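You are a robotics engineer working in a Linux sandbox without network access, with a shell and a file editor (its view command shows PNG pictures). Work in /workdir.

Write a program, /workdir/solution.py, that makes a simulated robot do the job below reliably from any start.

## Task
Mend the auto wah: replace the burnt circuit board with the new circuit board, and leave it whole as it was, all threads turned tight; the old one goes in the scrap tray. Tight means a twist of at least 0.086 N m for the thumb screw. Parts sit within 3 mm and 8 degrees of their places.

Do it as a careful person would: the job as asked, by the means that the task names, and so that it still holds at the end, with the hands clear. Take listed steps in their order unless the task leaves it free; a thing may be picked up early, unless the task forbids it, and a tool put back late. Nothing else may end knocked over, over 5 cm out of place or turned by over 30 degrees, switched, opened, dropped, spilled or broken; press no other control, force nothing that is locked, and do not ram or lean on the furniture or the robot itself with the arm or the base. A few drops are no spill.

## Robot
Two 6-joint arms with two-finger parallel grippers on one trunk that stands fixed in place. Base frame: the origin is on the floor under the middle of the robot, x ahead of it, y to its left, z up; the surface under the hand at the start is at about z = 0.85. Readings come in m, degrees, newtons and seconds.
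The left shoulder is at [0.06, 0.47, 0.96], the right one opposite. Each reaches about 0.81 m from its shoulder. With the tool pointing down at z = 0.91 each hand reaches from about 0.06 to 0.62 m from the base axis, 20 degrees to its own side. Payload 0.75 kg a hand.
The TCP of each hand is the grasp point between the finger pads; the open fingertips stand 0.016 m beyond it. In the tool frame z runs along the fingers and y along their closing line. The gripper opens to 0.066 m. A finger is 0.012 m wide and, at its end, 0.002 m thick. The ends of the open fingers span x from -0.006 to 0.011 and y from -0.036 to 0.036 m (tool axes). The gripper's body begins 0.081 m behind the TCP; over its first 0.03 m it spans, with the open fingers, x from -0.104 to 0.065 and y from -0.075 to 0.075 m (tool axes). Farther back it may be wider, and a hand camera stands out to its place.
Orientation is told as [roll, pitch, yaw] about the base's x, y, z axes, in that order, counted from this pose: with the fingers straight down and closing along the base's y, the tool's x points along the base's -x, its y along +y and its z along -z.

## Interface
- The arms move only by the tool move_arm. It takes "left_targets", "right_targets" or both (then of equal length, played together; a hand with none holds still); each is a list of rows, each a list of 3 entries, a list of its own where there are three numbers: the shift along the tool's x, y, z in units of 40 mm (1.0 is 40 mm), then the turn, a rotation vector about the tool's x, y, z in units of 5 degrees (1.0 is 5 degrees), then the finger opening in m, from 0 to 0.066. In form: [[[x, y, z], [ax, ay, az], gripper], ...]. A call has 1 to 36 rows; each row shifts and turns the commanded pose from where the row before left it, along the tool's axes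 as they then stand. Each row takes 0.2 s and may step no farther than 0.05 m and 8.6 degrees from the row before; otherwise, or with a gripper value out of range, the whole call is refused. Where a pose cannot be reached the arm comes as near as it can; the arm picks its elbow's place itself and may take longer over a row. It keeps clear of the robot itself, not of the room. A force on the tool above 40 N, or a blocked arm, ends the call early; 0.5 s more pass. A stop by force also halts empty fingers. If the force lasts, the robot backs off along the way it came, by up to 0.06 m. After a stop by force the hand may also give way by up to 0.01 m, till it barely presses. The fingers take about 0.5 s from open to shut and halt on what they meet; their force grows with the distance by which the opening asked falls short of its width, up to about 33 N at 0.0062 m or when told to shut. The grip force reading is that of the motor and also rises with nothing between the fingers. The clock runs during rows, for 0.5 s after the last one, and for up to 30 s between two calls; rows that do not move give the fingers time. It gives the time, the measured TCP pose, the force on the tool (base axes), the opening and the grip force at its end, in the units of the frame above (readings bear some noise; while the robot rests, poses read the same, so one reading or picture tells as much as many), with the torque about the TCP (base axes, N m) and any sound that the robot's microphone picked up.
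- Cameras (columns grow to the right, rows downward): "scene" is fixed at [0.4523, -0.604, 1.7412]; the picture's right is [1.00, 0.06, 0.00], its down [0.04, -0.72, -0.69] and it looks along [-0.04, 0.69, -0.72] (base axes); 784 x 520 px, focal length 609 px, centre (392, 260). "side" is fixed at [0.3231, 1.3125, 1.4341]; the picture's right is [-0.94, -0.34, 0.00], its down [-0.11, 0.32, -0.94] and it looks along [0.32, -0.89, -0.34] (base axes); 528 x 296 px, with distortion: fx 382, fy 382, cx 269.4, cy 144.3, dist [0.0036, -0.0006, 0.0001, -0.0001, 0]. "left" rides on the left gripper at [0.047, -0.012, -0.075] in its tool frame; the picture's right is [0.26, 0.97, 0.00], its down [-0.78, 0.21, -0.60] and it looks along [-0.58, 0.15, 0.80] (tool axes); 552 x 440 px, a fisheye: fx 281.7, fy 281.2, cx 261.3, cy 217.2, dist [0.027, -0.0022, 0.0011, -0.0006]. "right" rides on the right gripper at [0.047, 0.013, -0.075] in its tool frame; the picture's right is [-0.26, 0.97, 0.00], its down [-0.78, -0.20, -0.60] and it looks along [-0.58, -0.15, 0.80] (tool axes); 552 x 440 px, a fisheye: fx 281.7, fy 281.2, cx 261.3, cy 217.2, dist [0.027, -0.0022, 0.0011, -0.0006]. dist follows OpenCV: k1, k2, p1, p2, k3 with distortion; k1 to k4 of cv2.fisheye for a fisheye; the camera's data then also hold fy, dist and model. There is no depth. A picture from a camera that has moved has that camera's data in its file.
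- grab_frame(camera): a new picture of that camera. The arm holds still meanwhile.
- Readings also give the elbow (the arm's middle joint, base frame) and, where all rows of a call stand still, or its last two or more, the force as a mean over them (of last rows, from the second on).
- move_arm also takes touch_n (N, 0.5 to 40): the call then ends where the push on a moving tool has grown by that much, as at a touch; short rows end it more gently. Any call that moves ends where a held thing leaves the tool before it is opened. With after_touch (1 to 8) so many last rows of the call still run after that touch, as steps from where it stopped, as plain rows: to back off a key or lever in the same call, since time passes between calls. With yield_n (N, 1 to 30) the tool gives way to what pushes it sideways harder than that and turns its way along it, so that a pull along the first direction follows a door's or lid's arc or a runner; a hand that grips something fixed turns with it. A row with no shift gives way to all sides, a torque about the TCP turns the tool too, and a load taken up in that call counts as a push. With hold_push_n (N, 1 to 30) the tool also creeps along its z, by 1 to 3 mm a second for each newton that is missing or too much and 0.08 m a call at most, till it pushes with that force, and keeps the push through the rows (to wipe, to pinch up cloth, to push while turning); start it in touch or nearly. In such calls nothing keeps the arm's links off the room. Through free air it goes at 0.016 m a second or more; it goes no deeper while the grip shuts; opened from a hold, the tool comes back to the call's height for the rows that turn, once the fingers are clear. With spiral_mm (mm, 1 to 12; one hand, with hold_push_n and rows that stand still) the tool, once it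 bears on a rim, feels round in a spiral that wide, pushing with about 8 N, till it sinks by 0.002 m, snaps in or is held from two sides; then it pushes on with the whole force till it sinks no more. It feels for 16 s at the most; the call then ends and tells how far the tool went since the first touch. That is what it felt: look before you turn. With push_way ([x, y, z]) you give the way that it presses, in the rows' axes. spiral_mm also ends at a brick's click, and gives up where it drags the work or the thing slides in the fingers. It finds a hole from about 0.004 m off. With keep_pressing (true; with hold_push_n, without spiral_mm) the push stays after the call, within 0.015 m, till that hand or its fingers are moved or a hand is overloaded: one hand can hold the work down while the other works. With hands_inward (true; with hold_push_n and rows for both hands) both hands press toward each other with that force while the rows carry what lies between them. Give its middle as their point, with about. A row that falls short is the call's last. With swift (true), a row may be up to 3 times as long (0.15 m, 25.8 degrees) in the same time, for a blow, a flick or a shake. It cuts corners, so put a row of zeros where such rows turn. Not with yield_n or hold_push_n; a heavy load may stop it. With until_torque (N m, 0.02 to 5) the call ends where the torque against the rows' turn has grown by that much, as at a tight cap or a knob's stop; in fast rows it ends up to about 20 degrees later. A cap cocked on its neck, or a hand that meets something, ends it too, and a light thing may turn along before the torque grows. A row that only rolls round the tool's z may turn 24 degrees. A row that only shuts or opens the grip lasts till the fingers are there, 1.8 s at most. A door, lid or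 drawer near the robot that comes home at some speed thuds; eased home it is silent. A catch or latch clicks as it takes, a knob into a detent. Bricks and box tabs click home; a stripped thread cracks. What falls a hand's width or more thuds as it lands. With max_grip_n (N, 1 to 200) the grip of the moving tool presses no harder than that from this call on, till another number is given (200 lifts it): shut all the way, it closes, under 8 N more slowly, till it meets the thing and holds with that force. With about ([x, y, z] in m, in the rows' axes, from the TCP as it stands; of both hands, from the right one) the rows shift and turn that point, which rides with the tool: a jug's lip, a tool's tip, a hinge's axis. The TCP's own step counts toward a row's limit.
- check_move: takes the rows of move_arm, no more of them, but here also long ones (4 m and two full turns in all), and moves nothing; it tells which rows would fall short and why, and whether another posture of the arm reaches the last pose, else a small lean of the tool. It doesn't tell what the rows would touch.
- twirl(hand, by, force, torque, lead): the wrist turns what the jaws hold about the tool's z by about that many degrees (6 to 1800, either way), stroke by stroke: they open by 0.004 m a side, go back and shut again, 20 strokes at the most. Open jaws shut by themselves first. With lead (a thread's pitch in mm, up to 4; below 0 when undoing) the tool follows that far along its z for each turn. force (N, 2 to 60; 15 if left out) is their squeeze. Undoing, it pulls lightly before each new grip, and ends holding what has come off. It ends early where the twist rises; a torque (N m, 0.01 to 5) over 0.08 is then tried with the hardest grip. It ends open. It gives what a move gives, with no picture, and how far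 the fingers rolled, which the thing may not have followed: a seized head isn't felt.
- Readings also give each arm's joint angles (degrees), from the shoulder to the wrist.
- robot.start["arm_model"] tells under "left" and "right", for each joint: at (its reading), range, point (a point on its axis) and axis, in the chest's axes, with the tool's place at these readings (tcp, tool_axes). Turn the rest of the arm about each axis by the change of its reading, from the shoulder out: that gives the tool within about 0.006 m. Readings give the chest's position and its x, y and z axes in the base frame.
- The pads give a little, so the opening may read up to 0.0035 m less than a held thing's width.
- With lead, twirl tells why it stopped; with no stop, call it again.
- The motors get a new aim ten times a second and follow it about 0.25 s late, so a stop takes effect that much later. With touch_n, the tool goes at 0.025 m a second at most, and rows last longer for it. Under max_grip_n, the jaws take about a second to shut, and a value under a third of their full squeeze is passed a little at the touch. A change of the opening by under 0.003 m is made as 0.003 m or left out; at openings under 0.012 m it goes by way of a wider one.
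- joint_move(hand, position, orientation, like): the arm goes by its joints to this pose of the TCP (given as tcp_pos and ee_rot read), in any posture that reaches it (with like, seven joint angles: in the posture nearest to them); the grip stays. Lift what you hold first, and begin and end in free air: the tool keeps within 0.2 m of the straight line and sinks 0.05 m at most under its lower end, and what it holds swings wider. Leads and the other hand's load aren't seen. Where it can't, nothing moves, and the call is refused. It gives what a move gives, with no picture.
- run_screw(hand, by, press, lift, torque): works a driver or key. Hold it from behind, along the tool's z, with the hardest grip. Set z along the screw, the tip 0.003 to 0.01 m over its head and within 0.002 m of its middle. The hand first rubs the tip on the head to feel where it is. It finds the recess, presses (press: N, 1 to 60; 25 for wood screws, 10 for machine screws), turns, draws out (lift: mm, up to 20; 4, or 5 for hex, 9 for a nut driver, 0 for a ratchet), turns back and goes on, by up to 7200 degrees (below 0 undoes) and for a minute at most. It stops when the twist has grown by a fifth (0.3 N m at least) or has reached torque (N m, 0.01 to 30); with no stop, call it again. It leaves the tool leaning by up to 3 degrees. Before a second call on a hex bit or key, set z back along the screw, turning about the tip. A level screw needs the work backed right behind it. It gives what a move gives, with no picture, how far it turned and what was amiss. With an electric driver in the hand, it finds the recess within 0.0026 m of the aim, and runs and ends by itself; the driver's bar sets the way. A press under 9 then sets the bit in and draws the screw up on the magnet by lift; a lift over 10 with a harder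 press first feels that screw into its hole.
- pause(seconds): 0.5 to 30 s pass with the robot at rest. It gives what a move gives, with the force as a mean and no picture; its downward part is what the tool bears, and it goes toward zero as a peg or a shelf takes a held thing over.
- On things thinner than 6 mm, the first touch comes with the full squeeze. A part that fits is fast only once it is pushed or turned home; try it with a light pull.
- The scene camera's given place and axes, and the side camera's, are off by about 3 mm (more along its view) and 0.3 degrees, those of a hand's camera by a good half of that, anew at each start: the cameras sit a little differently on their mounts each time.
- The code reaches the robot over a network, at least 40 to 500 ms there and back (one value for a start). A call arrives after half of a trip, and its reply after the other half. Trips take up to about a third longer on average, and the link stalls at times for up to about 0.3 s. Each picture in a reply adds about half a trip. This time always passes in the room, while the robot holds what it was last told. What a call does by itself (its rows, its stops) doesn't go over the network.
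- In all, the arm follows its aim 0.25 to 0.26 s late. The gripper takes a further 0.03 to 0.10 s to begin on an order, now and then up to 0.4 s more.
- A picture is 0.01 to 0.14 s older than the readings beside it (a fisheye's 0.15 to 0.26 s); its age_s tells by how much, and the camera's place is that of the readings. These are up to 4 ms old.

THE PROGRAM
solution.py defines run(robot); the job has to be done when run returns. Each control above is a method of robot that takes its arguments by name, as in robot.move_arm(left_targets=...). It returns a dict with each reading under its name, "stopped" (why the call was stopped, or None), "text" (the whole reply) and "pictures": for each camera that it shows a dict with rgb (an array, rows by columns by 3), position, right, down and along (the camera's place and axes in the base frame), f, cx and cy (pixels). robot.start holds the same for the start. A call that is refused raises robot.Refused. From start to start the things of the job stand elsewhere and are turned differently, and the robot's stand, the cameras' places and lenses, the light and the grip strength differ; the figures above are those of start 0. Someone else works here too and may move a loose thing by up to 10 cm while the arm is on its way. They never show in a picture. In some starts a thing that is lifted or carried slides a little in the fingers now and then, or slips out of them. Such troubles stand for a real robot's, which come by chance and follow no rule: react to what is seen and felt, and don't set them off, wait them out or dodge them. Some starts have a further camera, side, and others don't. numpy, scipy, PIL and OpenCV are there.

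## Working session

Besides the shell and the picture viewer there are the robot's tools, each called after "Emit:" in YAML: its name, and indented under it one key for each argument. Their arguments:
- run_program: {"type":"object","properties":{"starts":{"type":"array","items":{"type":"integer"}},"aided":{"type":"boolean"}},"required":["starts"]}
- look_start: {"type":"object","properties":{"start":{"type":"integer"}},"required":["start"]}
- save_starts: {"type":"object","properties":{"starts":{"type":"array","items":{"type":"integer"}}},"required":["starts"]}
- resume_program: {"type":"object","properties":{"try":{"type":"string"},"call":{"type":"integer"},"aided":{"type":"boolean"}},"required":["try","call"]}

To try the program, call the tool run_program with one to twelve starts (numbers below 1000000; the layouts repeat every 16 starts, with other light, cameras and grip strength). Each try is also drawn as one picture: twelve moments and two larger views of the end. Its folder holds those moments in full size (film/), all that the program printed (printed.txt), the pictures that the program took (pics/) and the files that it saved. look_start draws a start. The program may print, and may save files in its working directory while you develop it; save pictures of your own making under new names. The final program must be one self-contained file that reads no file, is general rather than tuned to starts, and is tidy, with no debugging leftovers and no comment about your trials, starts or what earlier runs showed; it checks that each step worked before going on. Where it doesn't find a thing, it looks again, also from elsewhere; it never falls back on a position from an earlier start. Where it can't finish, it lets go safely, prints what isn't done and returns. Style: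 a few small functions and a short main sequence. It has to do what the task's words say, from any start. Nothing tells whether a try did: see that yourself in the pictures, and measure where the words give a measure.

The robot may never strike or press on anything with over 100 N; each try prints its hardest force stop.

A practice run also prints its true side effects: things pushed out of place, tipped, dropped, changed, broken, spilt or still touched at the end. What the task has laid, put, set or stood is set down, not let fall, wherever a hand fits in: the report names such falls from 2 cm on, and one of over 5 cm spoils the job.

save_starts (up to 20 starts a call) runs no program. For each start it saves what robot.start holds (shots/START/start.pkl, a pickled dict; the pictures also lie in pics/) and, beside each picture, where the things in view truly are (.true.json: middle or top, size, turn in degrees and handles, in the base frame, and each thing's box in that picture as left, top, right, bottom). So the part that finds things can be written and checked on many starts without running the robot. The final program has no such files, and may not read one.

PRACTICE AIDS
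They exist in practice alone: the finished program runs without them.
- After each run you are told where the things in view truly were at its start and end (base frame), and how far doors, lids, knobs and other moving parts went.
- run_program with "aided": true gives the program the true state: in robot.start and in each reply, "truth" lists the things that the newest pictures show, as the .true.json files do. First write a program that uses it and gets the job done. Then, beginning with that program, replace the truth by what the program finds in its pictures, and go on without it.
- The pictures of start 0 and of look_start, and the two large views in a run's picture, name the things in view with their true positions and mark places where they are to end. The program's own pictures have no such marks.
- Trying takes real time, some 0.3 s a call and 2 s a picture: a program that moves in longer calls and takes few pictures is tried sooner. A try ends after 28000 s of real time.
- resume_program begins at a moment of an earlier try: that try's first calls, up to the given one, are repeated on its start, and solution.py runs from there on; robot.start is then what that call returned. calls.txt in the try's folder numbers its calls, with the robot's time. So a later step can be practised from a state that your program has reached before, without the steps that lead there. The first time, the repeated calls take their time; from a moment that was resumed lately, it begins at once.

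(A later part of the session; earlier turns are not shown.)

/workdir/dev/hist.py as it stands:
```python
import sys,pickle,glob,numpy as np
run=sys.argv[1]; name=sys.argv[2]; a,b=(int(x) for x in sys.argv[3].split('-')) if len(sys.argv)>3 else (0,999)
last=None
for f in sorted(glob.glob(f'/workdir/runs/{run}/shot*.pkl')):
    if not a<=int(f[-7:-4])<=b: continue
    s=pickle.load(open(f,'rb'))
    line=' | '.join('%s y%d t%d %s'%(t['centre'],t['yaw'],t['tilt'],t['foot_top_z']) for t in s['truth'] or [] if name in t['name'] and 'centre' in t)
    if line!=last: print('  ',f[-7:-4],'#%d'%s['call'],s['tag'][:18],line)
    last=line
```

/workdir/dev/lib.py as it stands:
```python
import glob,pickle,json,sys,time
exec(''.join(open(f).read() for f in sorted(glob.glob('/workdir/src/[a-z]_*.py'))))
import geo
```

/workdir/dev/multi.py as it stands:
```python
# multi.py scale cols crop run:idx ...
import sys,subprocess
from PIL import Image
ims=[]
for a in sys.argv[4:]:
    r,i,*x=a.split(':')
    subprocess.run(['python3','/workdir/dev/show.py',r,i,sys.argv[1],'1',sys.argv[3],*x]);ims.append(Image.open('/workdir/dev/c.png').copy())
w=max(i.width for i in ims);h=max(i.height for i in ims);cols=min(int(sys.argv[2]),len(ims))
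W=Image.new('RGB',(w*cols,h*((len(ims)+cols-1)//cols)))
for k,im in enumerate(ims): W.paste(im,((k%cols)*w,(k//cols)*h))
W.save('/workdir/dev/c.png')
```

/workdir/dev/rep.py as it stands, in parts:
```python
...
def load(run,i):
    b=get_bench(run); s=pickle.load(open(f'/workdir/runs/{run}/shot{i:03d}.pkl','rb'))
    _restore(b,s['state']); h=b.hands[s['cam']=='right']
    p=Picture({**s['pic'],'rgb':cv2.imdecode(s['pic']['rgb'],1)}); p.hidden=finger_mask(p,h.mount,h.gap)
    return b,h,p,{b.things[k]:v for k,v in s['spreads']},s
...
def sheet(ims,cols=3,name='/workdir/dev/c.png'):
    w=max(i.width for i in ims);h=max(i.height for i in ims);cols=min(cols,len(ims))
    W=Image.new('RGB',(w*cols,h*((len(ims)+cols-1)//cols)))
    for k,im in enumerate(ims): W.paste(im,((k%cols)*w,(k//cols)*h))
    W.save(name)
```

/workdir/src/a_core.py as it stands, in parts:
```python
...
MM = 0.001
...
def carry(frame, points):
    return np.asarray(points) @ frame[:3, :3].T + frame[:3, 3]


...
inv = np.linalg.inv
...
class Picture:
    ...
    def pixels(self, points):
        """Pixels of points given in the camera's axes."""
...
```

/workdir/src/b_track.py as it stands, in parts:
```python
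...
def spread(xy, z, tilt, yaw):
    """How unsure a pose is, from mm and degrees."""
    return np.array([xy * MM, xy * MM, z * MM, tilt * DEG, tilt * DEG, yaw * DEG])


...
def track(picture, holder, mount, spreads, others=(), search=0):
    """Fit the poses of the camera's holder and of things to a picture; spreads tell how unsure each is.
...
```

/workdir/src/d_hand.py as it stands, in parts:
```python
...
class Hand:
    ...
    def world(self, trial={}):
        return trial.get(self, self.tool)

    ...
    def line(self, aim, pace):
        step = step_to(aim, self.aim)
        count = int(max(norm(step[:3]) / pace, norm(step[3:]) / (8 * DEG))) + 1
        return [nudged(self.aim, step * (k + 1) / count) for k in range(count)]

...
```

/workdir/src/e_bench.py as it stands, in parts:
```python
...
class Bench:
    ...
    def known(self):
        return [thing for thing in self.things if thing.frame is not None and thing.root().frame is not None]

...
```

View /workdir/dev/c.png

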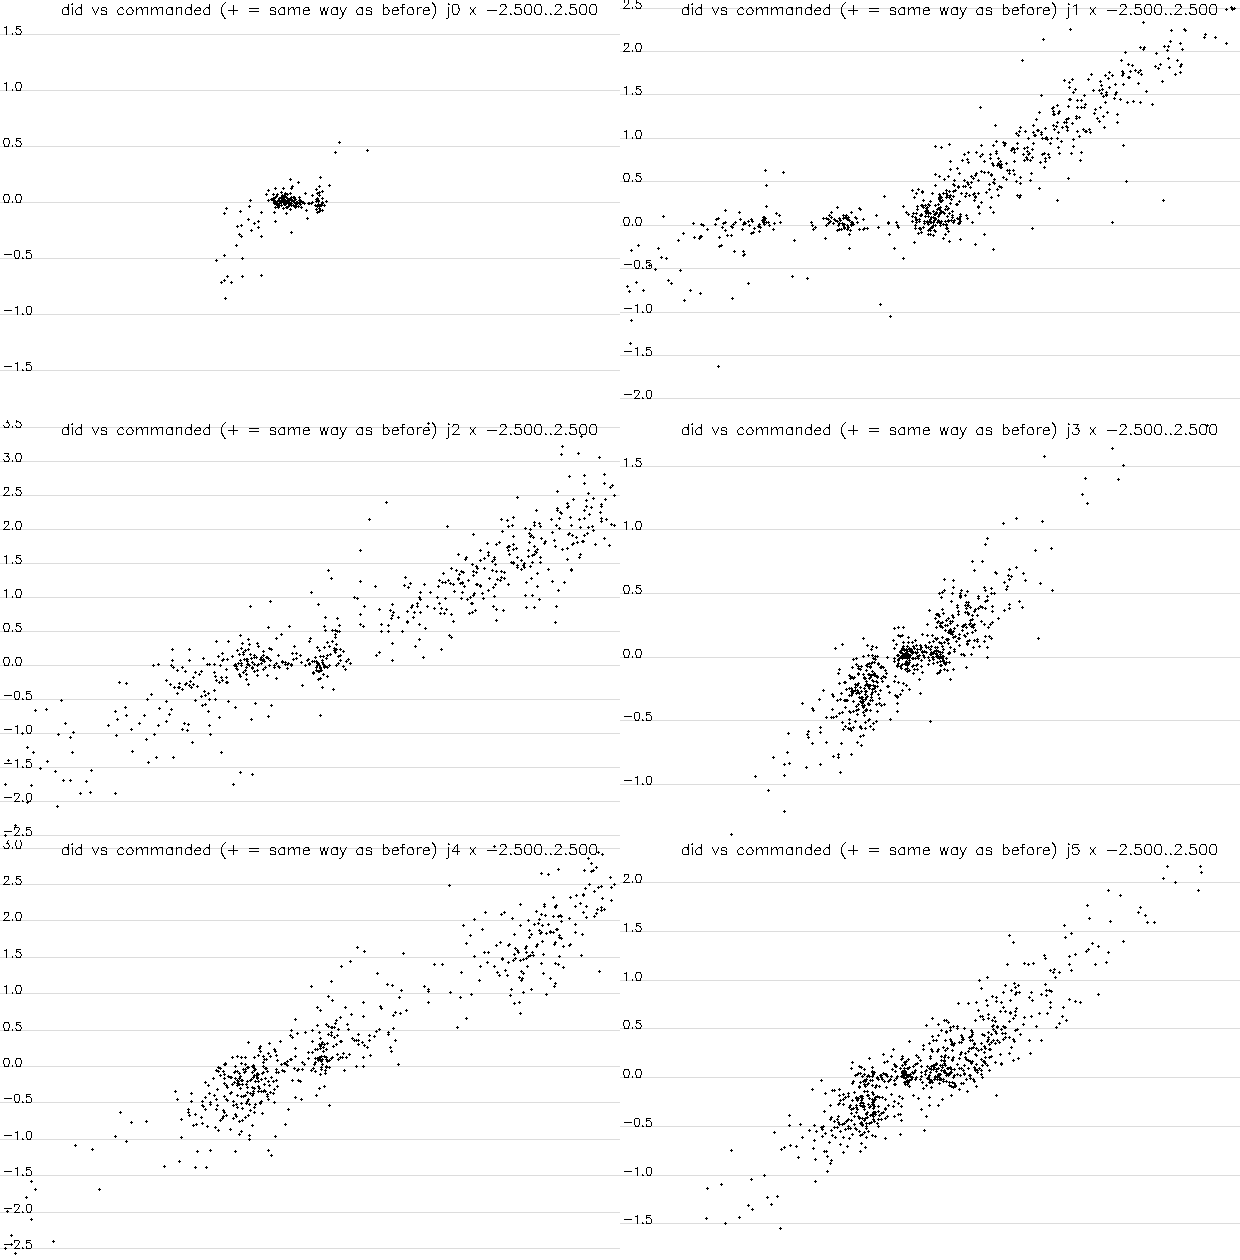

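```bash
cd /workdir && python3 dev/hist.py 019_start6 thumb 72-99 | head -5; python3 - <<'E'
exec(open('/workdir/dev/rep.py').read())
ims=[]
for run,i,what in (('019_start6',73,(0,-51,3)),('019_start6',84,(0,-51,3)),('019_start6',85,(0,-51,3)),('019_start6',64,(0,51,0)),('019_start6',65,(0,-51,0)),('019_start6',28,(0,-51,8))):
    b,h,p,sp,s=load(run,i)
    poses=track(p,h,h.mount,{h:spread(3,2,0.5,2),**sp},b.known(),20)
    cam=poses[h]@h.mount
    fr=b.case.world() if b.plate.on is None and i!=28 else b.plate.world(poses)
    xs=np.arange(-20,20,0.1)*MM
    g=np.stack(np.meshgrid(xs,xs,[0],indexing='ij'),-1)[:,:,0]+np.array(what)*MM
    uv=p.pixels(carry(inv(cam)@fr,g))
    im=Image.fromarray(cv2.remap(p.data['rgb'],uv[...,0].astype('f'),uv[...,1].astype('f'),cv2.INTER_CUBIC));D=ImageDraw.Draw(im)
    for x in range(-20,20,2): D.line([0,(x+20)*10,5+5*(x%10==0),(x+20)*10],fill=(255,0,0)); D.line([(x+20)*10,0,(x+20)*10,5+5*(x%10==0)],fill=(255,0,0))
    D.text((20,380),f'{run} {i} {carry(inv(fr),cam[:3,3]).round(3)}',fill=(0,0,255)); ims.append(im)
sheet(ims,3)
E
```

```text
   072 #389 put the back plate [0.36, 0.016, 0.916] y5 t33 [0.903, 0.93] | [0.313, -0.146, 0.856] y81 t63 [0.841, 0.871]
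   073 #395 put the back plate [0.36, 0.017, 0.916] y5 t33 [0.903, 0.93] | [0.313, -0.146, 0.856] y81 t63 [0.841, 0.871]
   076 #406 tighten the first  [0.364, 0.023, 0.916] y81 t39 [0.901, 0.932] | [0.313, -0.146, 0.856] y81 t63 [0.841, 0.871]
   077 #416 tighten the first  [0.359, 0.02, 0.914] y78 t0 [0.903, 0.925] | [0.313, -0.146, 0.856] y81 t63 [0.841, 0.871]
   078 #422 tighten the first  [0.36, 0.02, 0.913] y107 t0 [0.903, 0.924] | [0.313, -0.146, 0.856] y81 t63 [0.841, 0.871]Traceback (most recent call last):
  File "<stdin>", line 1, in <module>
  File "<string>", line 1, in <module>
  File "<string>", line 3, in <module>
ModuleNotFoundError: No module named 'geo'
```

View /workdir/dev/c.png

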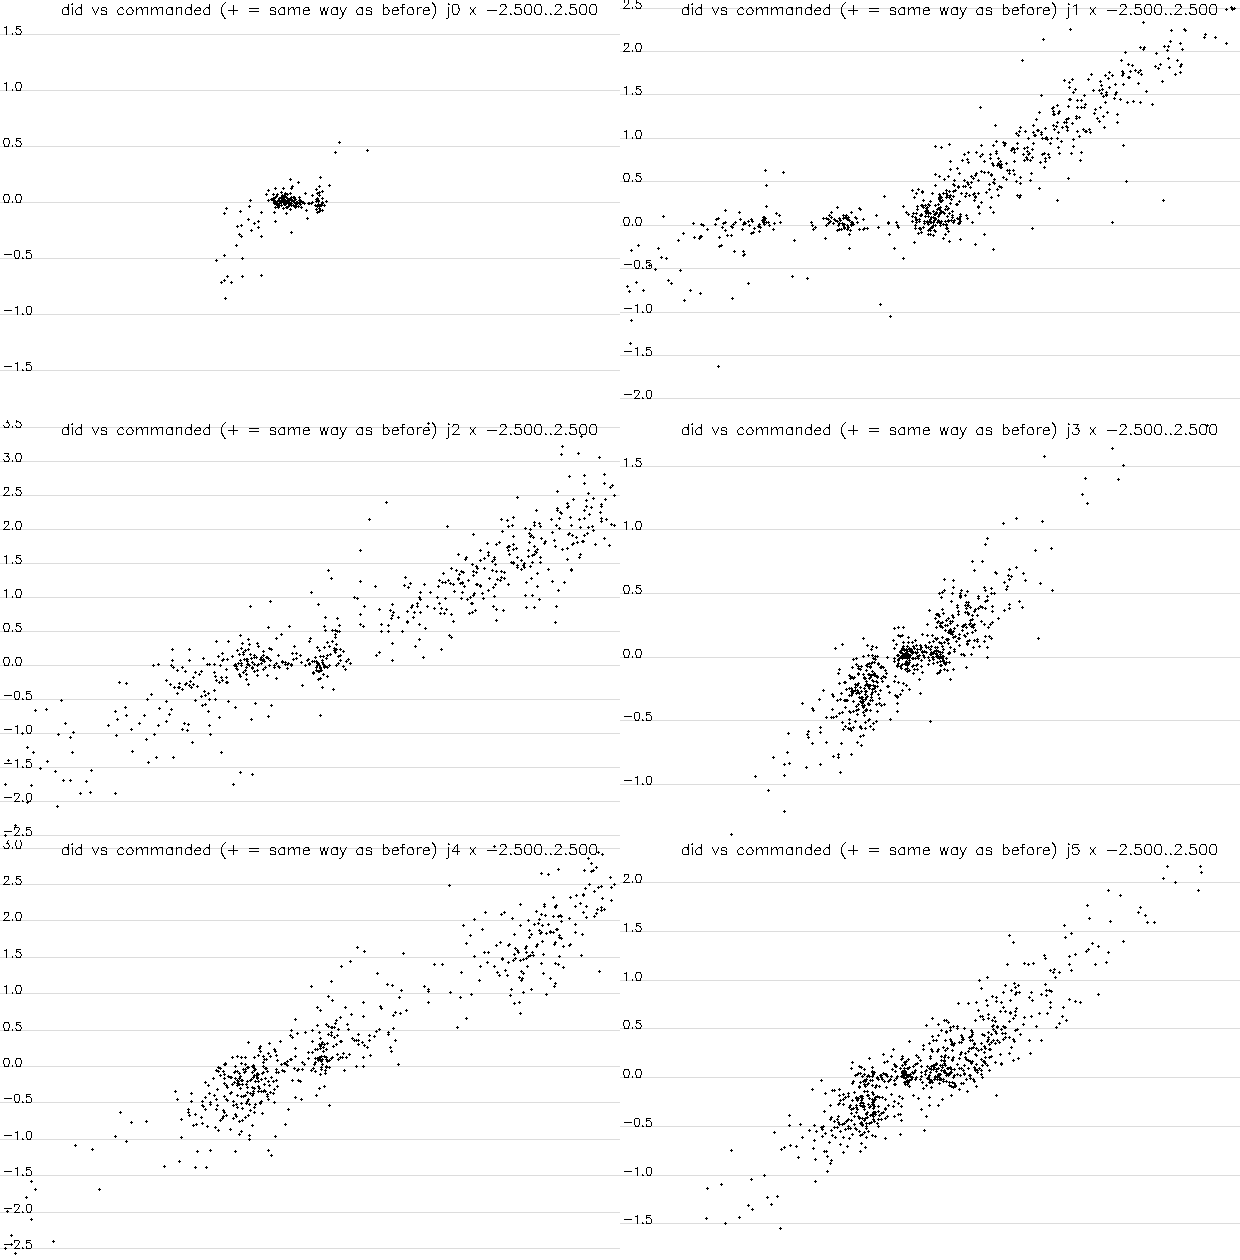

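```bash
cd /workdir && sed -i 's/^import geo$//' dev/lib.py && cat > dev/hole.py <<'E'
exec(open('/workdir/dev/rep.py').read())
ims=[]
for run,i,what in (('019_start6',73,(0,-51,3)),('019_start6',84,(0,-51,3)),('019_start6',85,(0,-51,3)),('019_start6',64,(0,51,0)),('019_start6',65,(0,-51,0)),('019_start6',28,(0,-51,8))):
    b,h,p,sp,s=load(run,i)
    poses=track(p,h,h.mount,{h:spread(3,2,0.5,2),**sp},b.known(),20)
    cam=poses[h]@h.mount
    fr=b.case.world() if b.plate.on is None and i!=28 else b.plate.world(poses)
    xs=np.arange(-20,20,0.1)*MM
    g=np.stack(np.meshgrid(xs,xs,[0],indexing='ij'),-1)[:,:,0]+np.array(what)*MM
    uv=p.pixels(carry(inv(cam)@fr,g))
    im=Image.fromarray(cv2.remap(p.data['rgb'],uv[...,0].astype('f'),uv[...,1].astype('f'),cv2.INTER_CUBIC));D=ImageDraw.Draw(im)
    for x in range(-20,20,2): D.line([0,(x+20)*10,5+5*(x%10==0),(x+20)*10],fill=(255,0,0)); D.line([(x+20)*10,0,(x+20)*10,5+5*(x%10==0)],fill=(255,0,0))
    D.text((20,380),f'{run} {i} {carry(inv(fr),cam[:3,3]).round(3)}',fill=(0,0,255)); ims.append(im)
sheet(ims,3)
E
python3 dev/hole.py
```

```text
(no output)
```

View /workdir/dev/c.png

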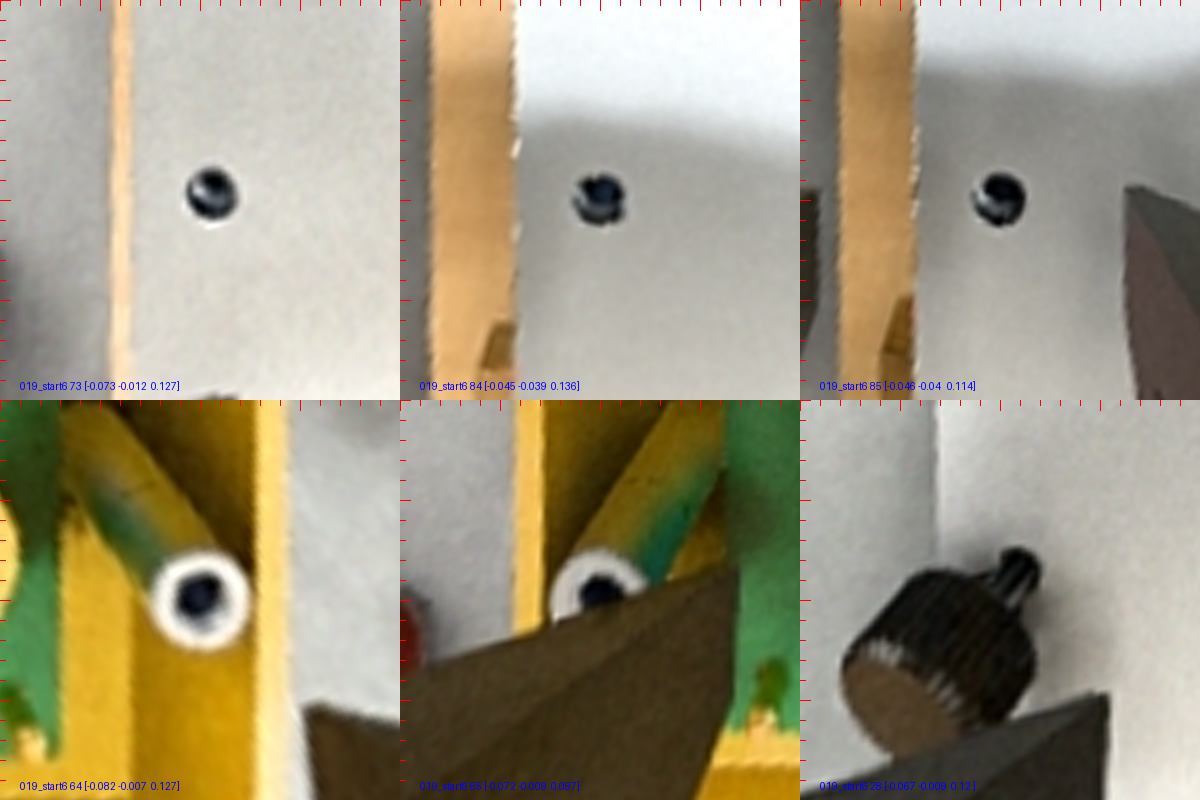

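```bash
cd /workdir && echo == 11; sed -n '/STEP undo the first/,/STEP take off/p' runs/019_start11/log.txt | grep "LOOK\|TROUBLE\|STEP\|TRUE thumb" | sed 's/.*| screw/screw/' | cut -c1-60 | tr '\n' ';' | sed 's/\[0.0, 0.0, 0.0\]//g; s/screw //g' | cut -c1-1900; for k in 5 10 13; do echo; echo == $k; grep -B22 "TROUBLE the way down" runs/019_start$k/log.txt | cut -c1-170 | sed 's/bias.*\]//' | tail -16; done;  for k in 0 3; do echo == $k; grep -B12 -m1 "TROUBLE" runs/019_start$k/log.txt | cut -c1-170| sed 's/bias.*\]//'; done
```

```text
== 11
=== STEP undo the first #7 t=11;0.97 [0.0, 51.0, 2.5] ;0.81 [0.0, 51.0, 2.3] ;0.50 [0.0, 51.0, 2.3] ;0.50 [0.0, 51.0, 2.3] ;0.62 [0.0, 51.0, 3.2] ;0.59 [0.0, 51.0, 3.2] ;0.56 [0.0, 51.0, 3.2] ;0.53 [0.0, 51.0, 3.2] ;0.59 [0.0, 51.0, 3.2] ;0.56 [0.0, 51.0, 3.2] ;0.59 [0.0, 51.0, 3.2] ;0.59 [0.0, 51.0, 3.2] ;0.59 [0.0, 51.0, 3.2] ;0.59 [0.0, 51.0, 3.2] ;0.50 [0.0, 51.0, 3.2] ;!!! TROUBLE a thumb doesn't come loose #81 t=166;   TRUE thumb [0.411, 0.222, 0.914] -89.0 0 [0.904, 0.;   TRUE thumb [0.411, 0.119, 0.91] -90.0 0 [0.899, 0.9;0.97 [0.0, 51.0, 7.1] ;0.97 [0.0, 51.0, 7.3] ;0.62 [0.0, 51.0, 7.0] ;0.62 [0.0, 51.0, 8.1] ;0.62 [0.0, 51.0, 8.3] ;0.59 [0.0, 51.0, 8.3] ;0.66 [0.0, 51.0, 8.1] ;0.62 [0.0, 51.0, 8.1] ;0.59 [0.0, 51.0, 8.1] ;0.66 [0.0, 51.0, 8.3] ;=== STEP undo the second #139 t=282;0.81 [0.0, -51.0, 2.7] ;0.81 [0.0, -51.0, 2.5] ;0.47 [0.0, -51.0, 2.5] ;0.47 [0.0, -51.0, 2.5] ;0.56 [0.0, -51.0, 2.5] ;0.53 [0.0, -51.0, 2.5] ;0.53 [0.0, -51.0, 2.5] ;0.53 [0.0, -51.0, 2.5] ;0.56 [0.0, -51.0, 2.5] ;0.47 [0.0, -51.0, 2.5] ;0.56 [0.0, -51.0, 2.5] ;0.56 [0.0, -51.0, 2.5] ;0.53 [0.0, -51.0, 2.5] ;0.59 [0.0, -51.0, 2.5] ;!!! TROUBLE a thumb doesn't come loose #223 t=449;   TRUE thumb [0.411, 0.22, 0.914] 31.0 0 [0.903, 0.92;   TRUE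 thumb [0.41, 0.119, 0.914] -94.0 0 [0.903, 0.9;0.88 [0.0, -51.0, 6.4] ;0.69 [0.0, -51.0, 6.5] ;0.53 [0.0, -51.0, 6.5] ;0.56 [0.0, -51.0, 6.5] ;0.50 [0.0, -51.0, 6.5] ;0.59 [0.0, -51.0, 6.5] ;0.53 [0.0, -51.0, 6.5] ;0.59 [0.0, -51.0, 6.5] ;0.34 [0.0, -51.0, 6.5] ;0.56 [0.0, -51.0, 6.5] ;=== STEP take off the back plate #278 t=562;

== 5
   miss [ 1.7  1.  -0.2  0.1  0.5 -0.1]  
   LOOK 39 #212 right [-1.   9.5  0.8  1.6 -2.6  1.3] board 0.78 [0.2, 0.3, -24.0] [0.0, 0.0, -0.2] | case 0.97 [412.7, 21.2, 908.0] [0.0, 0.0, 0.2]
   miss [-0.4  1.3 -1.   0.4  0.7  0.3]  
   miss [ 1.  -0.5 -1.1  0.2  0.4 -0.1]  
   miss [-0.7  0.2 -0.6  0.3  0.8  0.3]  
#216 gripped right t=371.9 tool [0.412  0.0431 0.9064] [1.3, -17.9, 73.0] F [10.7, 12.2, 5.0] T [-0.33, 0.06, 0.0] gap 0.0184 32.8 
   miss [-0.4  0.7  2.7  0.2 -0.3  0.2]  
   miss [ 0.8 -0.3  5.   0.1 -0.1 -0.3]  
   miss [-0.6 -0.7 -4.4 -0.1  0.1  0. ]  
   SHOT 40 #222 right
   load board 0.73 [-27.0, -6.6, -14.3] [-19.1, 6.5, -75.7] [0.73, 0.73, 0.73, 0.73, 0.31, 0.35, 0.19, 0.12]
   miss [  1.   -1.8 -12.8  -0.9   0.7  -0.4]  touch
   lowered to [-1.   1.8 12.8  0.9 -0.7  0.4]
   lowered to [-2.4  2.2  8.8  0.7 -0.4  0.5]
   lowered to [-1.7  2.2  7.2  0.6 -0.3  0.4]
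!!! TROUBLE the way down is blocked #225 t=403

== 10
   miss [-0.4 -0.1  0.   0.   0.   0. ]  
   miss [-1.5 -1.4  0.2 -0.1 -0.1 -0.1]  
   SHOT 48 #252 right
   load board 0.73 [-27.7, -6.3, -12.9] [-19.5, 5.4, -76.0] [0.73, 0.73, 0.71, 0.73, 0.26, 0.27, 0.14, 0.18]
   miss [ 0.2  0.1  1.  -0.1  0.2 -0.1]  touch
   lowered to [-0.2 -0.1 -1.   0.1 -0.2  0.1]
   load board 0.80 [-27.7, -6.2, -12.9] [-19.2, 5.4, -76.0] [0.8]
   LOOK 49 #255 right [ 2.6  0.7  0.8  0.4  0.5 -0.4] case 0.96 [412.0, 19.4, 908.0] [0.0, 0.0, 0.1]
   miss [-0.8  1.1  1.1 -0.2  0.3  0.4]  
   miss [-0.1  0.8  1.2 -0.   0.1  0.1]  
   miss [ 0.1 -0.1  1.  -0.1 -0.2 -0.1]  
   miss [-2.  -1.7 -9.3 -1.1  0.5  0.1]  touch
   lowered to [ 2.   1.7  9.3  1.1 -0.5 -0.1]
   lowered to [ 2.4  2.1  9.4  1.3 -0.6  0.1]
   lowered to [ 2.8  2.   9.1  1.2 -0.5  0.4]
!!! TROUBLE the way down is blocked #261 t=494

== 13
   miss [ 0.   0.3 -1.3  0.4  0.6  0.1]  
   miss [ 1.2 -1.2 -1.1  0.2  0.5 -0.1]  
   LOOK 38 #212 right [ 0.9 -0.7 -1.9 -3.3 -0.3  1.2] board 0.87 [-0.2, -0.2, -24.0] [0.0, 0.0, 0.1] | case 0.93 [406.8, -25.3, 908.0] [0.0, 0.0, -0.5]
   miss [ 1.7 -0.5  0.9  0.3  0.1 -0.1]  
   miss [-0.6 -0.1  1.8  0.2  0.6 -0.2]  
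#215 gripped right t=351.7 tool [0.4074 0.0004 0.9042] [0.6, -11.3, 73.4] F [4.4, 5.0, 0.3] T [0.02, -0.13, -0.03] gap 0.0186 32.7 
   miss [ 0.4  0.4 -0.4  0.3 -0.2 -0. ]  
   miss [-0.9 -1.  -3.1 -0.4  0.4 -0.2]  
   miss [ 0.2  0.3  0.7  0.3 -0.2 -0. ]  
   SHOT 39 #221 right
   load board 0.88 [-27.8, -6.2, -16.0] [-7.6, 2.6, -75.6] [0.88]
   miss [-2.7 -1.5 -9.6 -0.8  0.6  0.2]  touch
   lowered to [ 2.7  1.5  9.6  0.8 -0.6 -0.2]
   lowered to [ 0.3  1.4  6.4  0.6 -0.2  0.1]
   lowered to [ 0.4  2.1  6.4  0.7 -0.3  0.2]
!!! TROUBLE the way down is blocked #224 t=382
== 0
   miss [ 1.9  0.7 -1.  -0.3 -0.3 -0.2]  touch
   lowered to [-1.9 -0.7  1.   0.3  0.3  0.2]
   load board 0.78 [-26.7, -6.6, -10.8] [-24.2, 7.1, -76.4] [0.78, 0.78, 0.37, 0.78, 0.31, 0.78, 0.33, 0.22]
   LOOK 43 #223 right [-0.2  0.3  0.9 -0.3 -1.7  0.4] tray 0.00 [460.5, -115.9, 850.0] [0.0, 0.0, 0.5]
   load board 0.79 [-26.7, -6.6, -10.9] [-24.1, 7.0, -76.4] [0.79, 0.8, 0.37, 0.8, 0.31, 0.8, 0.38, 0.22]
   LOOK 44 #225 right [-0.2  0.3  0.9 -0.3 -1.7  0.4] tray 0.00 [460.5, -115.9, 850.0] [0.0, 0.0, 0.5]
   miss [ 2.5  0.2 -1.4 -0.3 -0.5 -0.1]  
   miss [-0.1 -0.1 -1.9 -0.3  0.1 -0. ]  
   load board 0.77 [-26.7, -6.6, -10.9] [-24.2, 7.0, -76.4] [0.77, 0.77, 0.38, 0.77, 0.27, 0.3, 0.29, 0.2]
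   LOOK 45 #229 right [-0.2  0.3  0.9 -0.3 -1.7  0.4] tray 0.00 [460.5, -115.9, 850.0] [0.0, 0.0, 0.5]
   load board 0.78 [-26.7, -6.6, -10.8] [-24.2, 7.1, -76.5] [0.78, 0.78, 0.39, 0.79, 0.29, 0.77, 0.32, 0.22]
   LOOK 46 #231 right [-0.2  0.3  0.9 -0.3 -1.7  0.4] tray 0.00 [460.5, -115.9, 850.0] [0.0, 0.0, 0.5]
!!! TROUBLE the burnt board can't be lined up with the scrap tray #231 t=366
== 3
#215 gripped right t=343.4 tool [0.3586 0.0919 0.907 ] [4.7, -23.3, 67.8] F [5.3, 7.9, 3.4] T [-0.37, 0.03, 0.03] gap 0.0185 33.3 
   miss [ 0.3  0.1  0.7  0.4 -0.1 -0.3]  
   miss [ 0.1 -0.1  5.1  0.2 -0.4  0.2]  
   miss [-0.3 -0.9 -9.3 -0.7  0.4 -0.1]  
   SHOT 42 #221 right
   load board 0.81 [-27.8, -6.5, -12.2] [-24.0, 6.8, -76.3] [0.81]
   miss [-2.3 -0.4  3.  -0.1 -0.2  0.1]  touch
   lowered to [ 2.3  0.4 -3.   0.1  0.2 -0.1]
   load board 0.84 [-27.8, -6.5, -12.0] [-24.0, 6.5, -76.3] [0.84]
   LOOK 43 #224 right [ 0.3  0.6 -0.7 -0.4 -4.2  0.5] tray 0.00 [436.1, -113.7, 850.0] [0.0, 0.0, 13.7]
   load board 0.85 [-27.8, -6.5, -12.0] [-24.0, 6.5, -76.3] [0.85]
   LOOK 44 #226 right [ 0.3  0.6 -0.7 -0.4 -4.2  0.5] tray 0.00 [436.1, -113.7, 850.0] [0.0, 0.0, 13.7]
!!! TROUBLE the burnt board can't be lined up with the scrap tray #226 t=361
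```

```bash
cd /workdir && python3 dev/multi.py 0.8 3 - 019_start11:6 019_start11:12 019_start11:33 019_start0:43 019_start3:43 019_start5:40 019_start10:49 019_start13:39 019_start5:42; python3 dev/hist.py 019_start5 "burnt" 36-46;  python3 dev/hist.py 019_start10 "new circ" 44-52; python3 dev/hist.py 019_start13 "burnt" 36-44; grep -A4 "TROUBLE the way" runs/019_start{5,10,13}/log.txt | grep "circuit" | cut -c1-130; grep PLAN runs/019_start{0,3,5,10,13}/log.txt | cut -c6-140
```

```text
   036 #200 take out the burnt [0.409, 0.021, 0.893] y-90 t0 [0.884, 0.902]
   040 #222 take out the burnt [0.509, -0.188, 0.951] y-82 t1 [0.941, 0.96]
   041 #232 take out the burnt [0.386, -0.245, 0.953] y-1 t1 [0.944, 0.963]
   042 #240 take out the burnt [0.382, -0.247, 0.859] y0 t0 [0.85, 0.868]
   044 #232 fit the new board [0.33, -0.184, 0.859] y-18 t0 [0.85, 0.868]
   048 #252 fit the new board [0.409, 0.018, 0.961] y-90 t1 [0.951, 0.97]
   049 #255 fit the new board [0.409, 0.019, 0.919] y-90 t0 [0.91, 0.929]
   050 #268 fit the new board [0.38, -0.148, 0.95] y-89 t10 [0.932, 0.967]
   051 #276 fit the new board [0.38, -0.149, 0.859] y-90 t0 [0.85, 0.868]
   036 #203 take out the burnt [0.41, -0.031, 0.893] y-90 t0 [0.884, 0.902]
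   039 #221 take out the burnt [0.503, -0.211, 0.951] y-79 t1 [0.941, 0.961]
   040 #231 take out the burnt [0.462, 0.135, 0.943] y-81 t42 [0.899, 0.987]
   041 #240 take out the burnt [0.456, 0.138, 0.859] y-93 t0 [0.85, 0.868]
runs/019_start5/log.txt-   TRUE new circuit board [0.354, -0.148, 0.859] 75.0 0 [0.85, 0.868]
runs/019_start10/log.txt-   TRUE new circuit board [0.412, 0.022, 0.909] -89.0 12 [0.889, 0.928]
runs/019_start13/log.txt-   TRUE new circuit board [0.334, -0.168, 0.859] 92.0 0 [0.85, 0.868]
019_start0/log.txt:   PLAN back plate left yaw 0 lean 0 to None [0.3607 0.2459 0.853 ] 0 cost 0.35
019_start0/log.txt:   PLAN battery left yaw 0 lean 0 to None [0.4657 0.2159 0.85  ] 0 cost 0.36
019_start0/log.txt:   PLAN burnt board right yaw 75 lean 25 to scrap tray [0.    0.    0.004] 0 cost 3.96
019_start3/log.txt:   PLAN back plate left yaw 0 lean 0 to None [0.3592 0.2458 0.853 ] 0 cost 0.35
019_start3/log.txt:   PLAN battery left yaw 0 lean 0 to None [0.4642 0.2158 0.85  ] 0 cost 0.36
019_start3/log.txt:   PLAN burnt board right yaw 75 lean 25 to scrap tray [0.    0.    0.004] 0 cost 3.93
019_start5/log.txt:   PLAN back plate left yaw 0 lean 8 to None [0.4127 0.1962 0.853 ] 0 cost 1.21
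019_start5/log.txt:   PLAN battery left yaw 0 lean 12 to None [0.5177 0.1662 0.85  ] 0 cost 1.80
019_start5/log.txt:   PLAN burnt board right yaw 75 lean 20 to scrap tray [0.    0.    0.004] 0 cost 2.95
019_start5/log.txt:   PLAN burnt board right yaw 90 lean 0 to scrap tray [0.    0.    0.004] 0 cost 0.00
019_start5/log.txt:   PLAN new board right yaw 90 lean 20 to case [ 0.     0.    -0.024] 0 cost 3.39
019_start5/log.txt:   PLAN battery left yaw 0 lean 12 to new board [ 0.     -0.016   0.0016] 0 cost 1.43
019_start5/log.txt:   PLAN battery left yaw 0 lean 12 to new board [ 0.     -0.016   0.0016] 0 cost 1.33
019_start5/log.txt:   PLAN battery left yaw 0 lean 12 to new board [ 0.     -0.016   0.0016] 0 cost 1.42
019_start5/log.txt:   PLAN battery left yaw 0 lean 12 to new board [ 0.     -0.016   0.0016] 0 cost 1.30
019_start5/log.txt:   PLAN back plate left yaw 0 lean 8 to case [0. 0. 0.] 0 cost 1.05
019_start10/log.txt:   PLAN back plate left yaw 0 lean 12 to None [0.412  0.1944 0.853 ] 0 cost 1.52
019_start10/log.txt:   PLAN battery left yaw 0 lean 12 to None [0.517  0.1644 0.85  ] 0 cost 2.14
019_start10/log.txt:   PLAN burnt board right yaw 75 lean 20 to scrap tray [0.    0.    0.004] 0 cost 2.74
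019_start10/log.txt:   PLAN new board right yaw 75 lean 20 to case [ 0.     0.    -0.024] 0 cost 2.72
019_start10/log.txt:   PLAN new board right yaw 75 lean 20 to case [ 0.     0.    -0.024] 0 cost 2.69
019_start10/log.txt:   PLAN battery left yaw 0 lean 12 to new board [ 0.     -0.016   0.0016] 0 cost 1.57
019_start10/log.txt:   PLAN battery left yaw 0 lean 12 to new board [ 0.     -0.016   0.0016] 0 cost 1.76
019_start10/log.txt:   PLAN battery left yaw 0 lean 12 to new board [ 0.     -0.016   0.0016] 0 cost 1.75
019_start10/log.txt:   PLAN back plate left yaw 0 lean 8 to case [0. 0. 0.] 0 cost 1.10
019_start13/log.txt:   PLAN back plate right yaw 0 lean 20 to None [0.3468 0.1197 0.853 ] 90 cost 4.47
019_start13/log.txt:   PLAN battery right yaw 0 lean 4 to None [ 0.3768 -0.2853  0.85  ] 0 cost 0.68
019_start13/log.txt:   PLAN burnt board right yaw 75 lean 8 to scrap tray [0.    0.    0.004] 0 cost 0.63
019_start13/log.txt:   PLAN burnt board left yaw 90 lean 0 to None [0.4668 0.1347 0.85  ] 0 cost 11.34
019_start13/log.txt:   PLAN new board right yaw 75 lean 8 to case [ 0.     0.    -0.024] 0 cost 0.58
019_start13/log.txt:   PLAN new board right yaw 75 lean 8 to case [ 0.     0.    -0.024] 0 cost 0.57
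019_start13/log.txt:   PLAN burnt board left yaw 90 lean 0 to None [0.4668 0.1347 0.85  ] 0 cost 11.34
019_start13/log.txt:   PLAN burnt board left yaw 90 lean 0 to None [0.4668 0.1347 0.85  ] 0 cost 11.34
019_start13/log.txt:   PLAN burnt board left yaw 90 lean 0 to None [0.4668 0.1347 0.85  ] 0 cost 11.34
```

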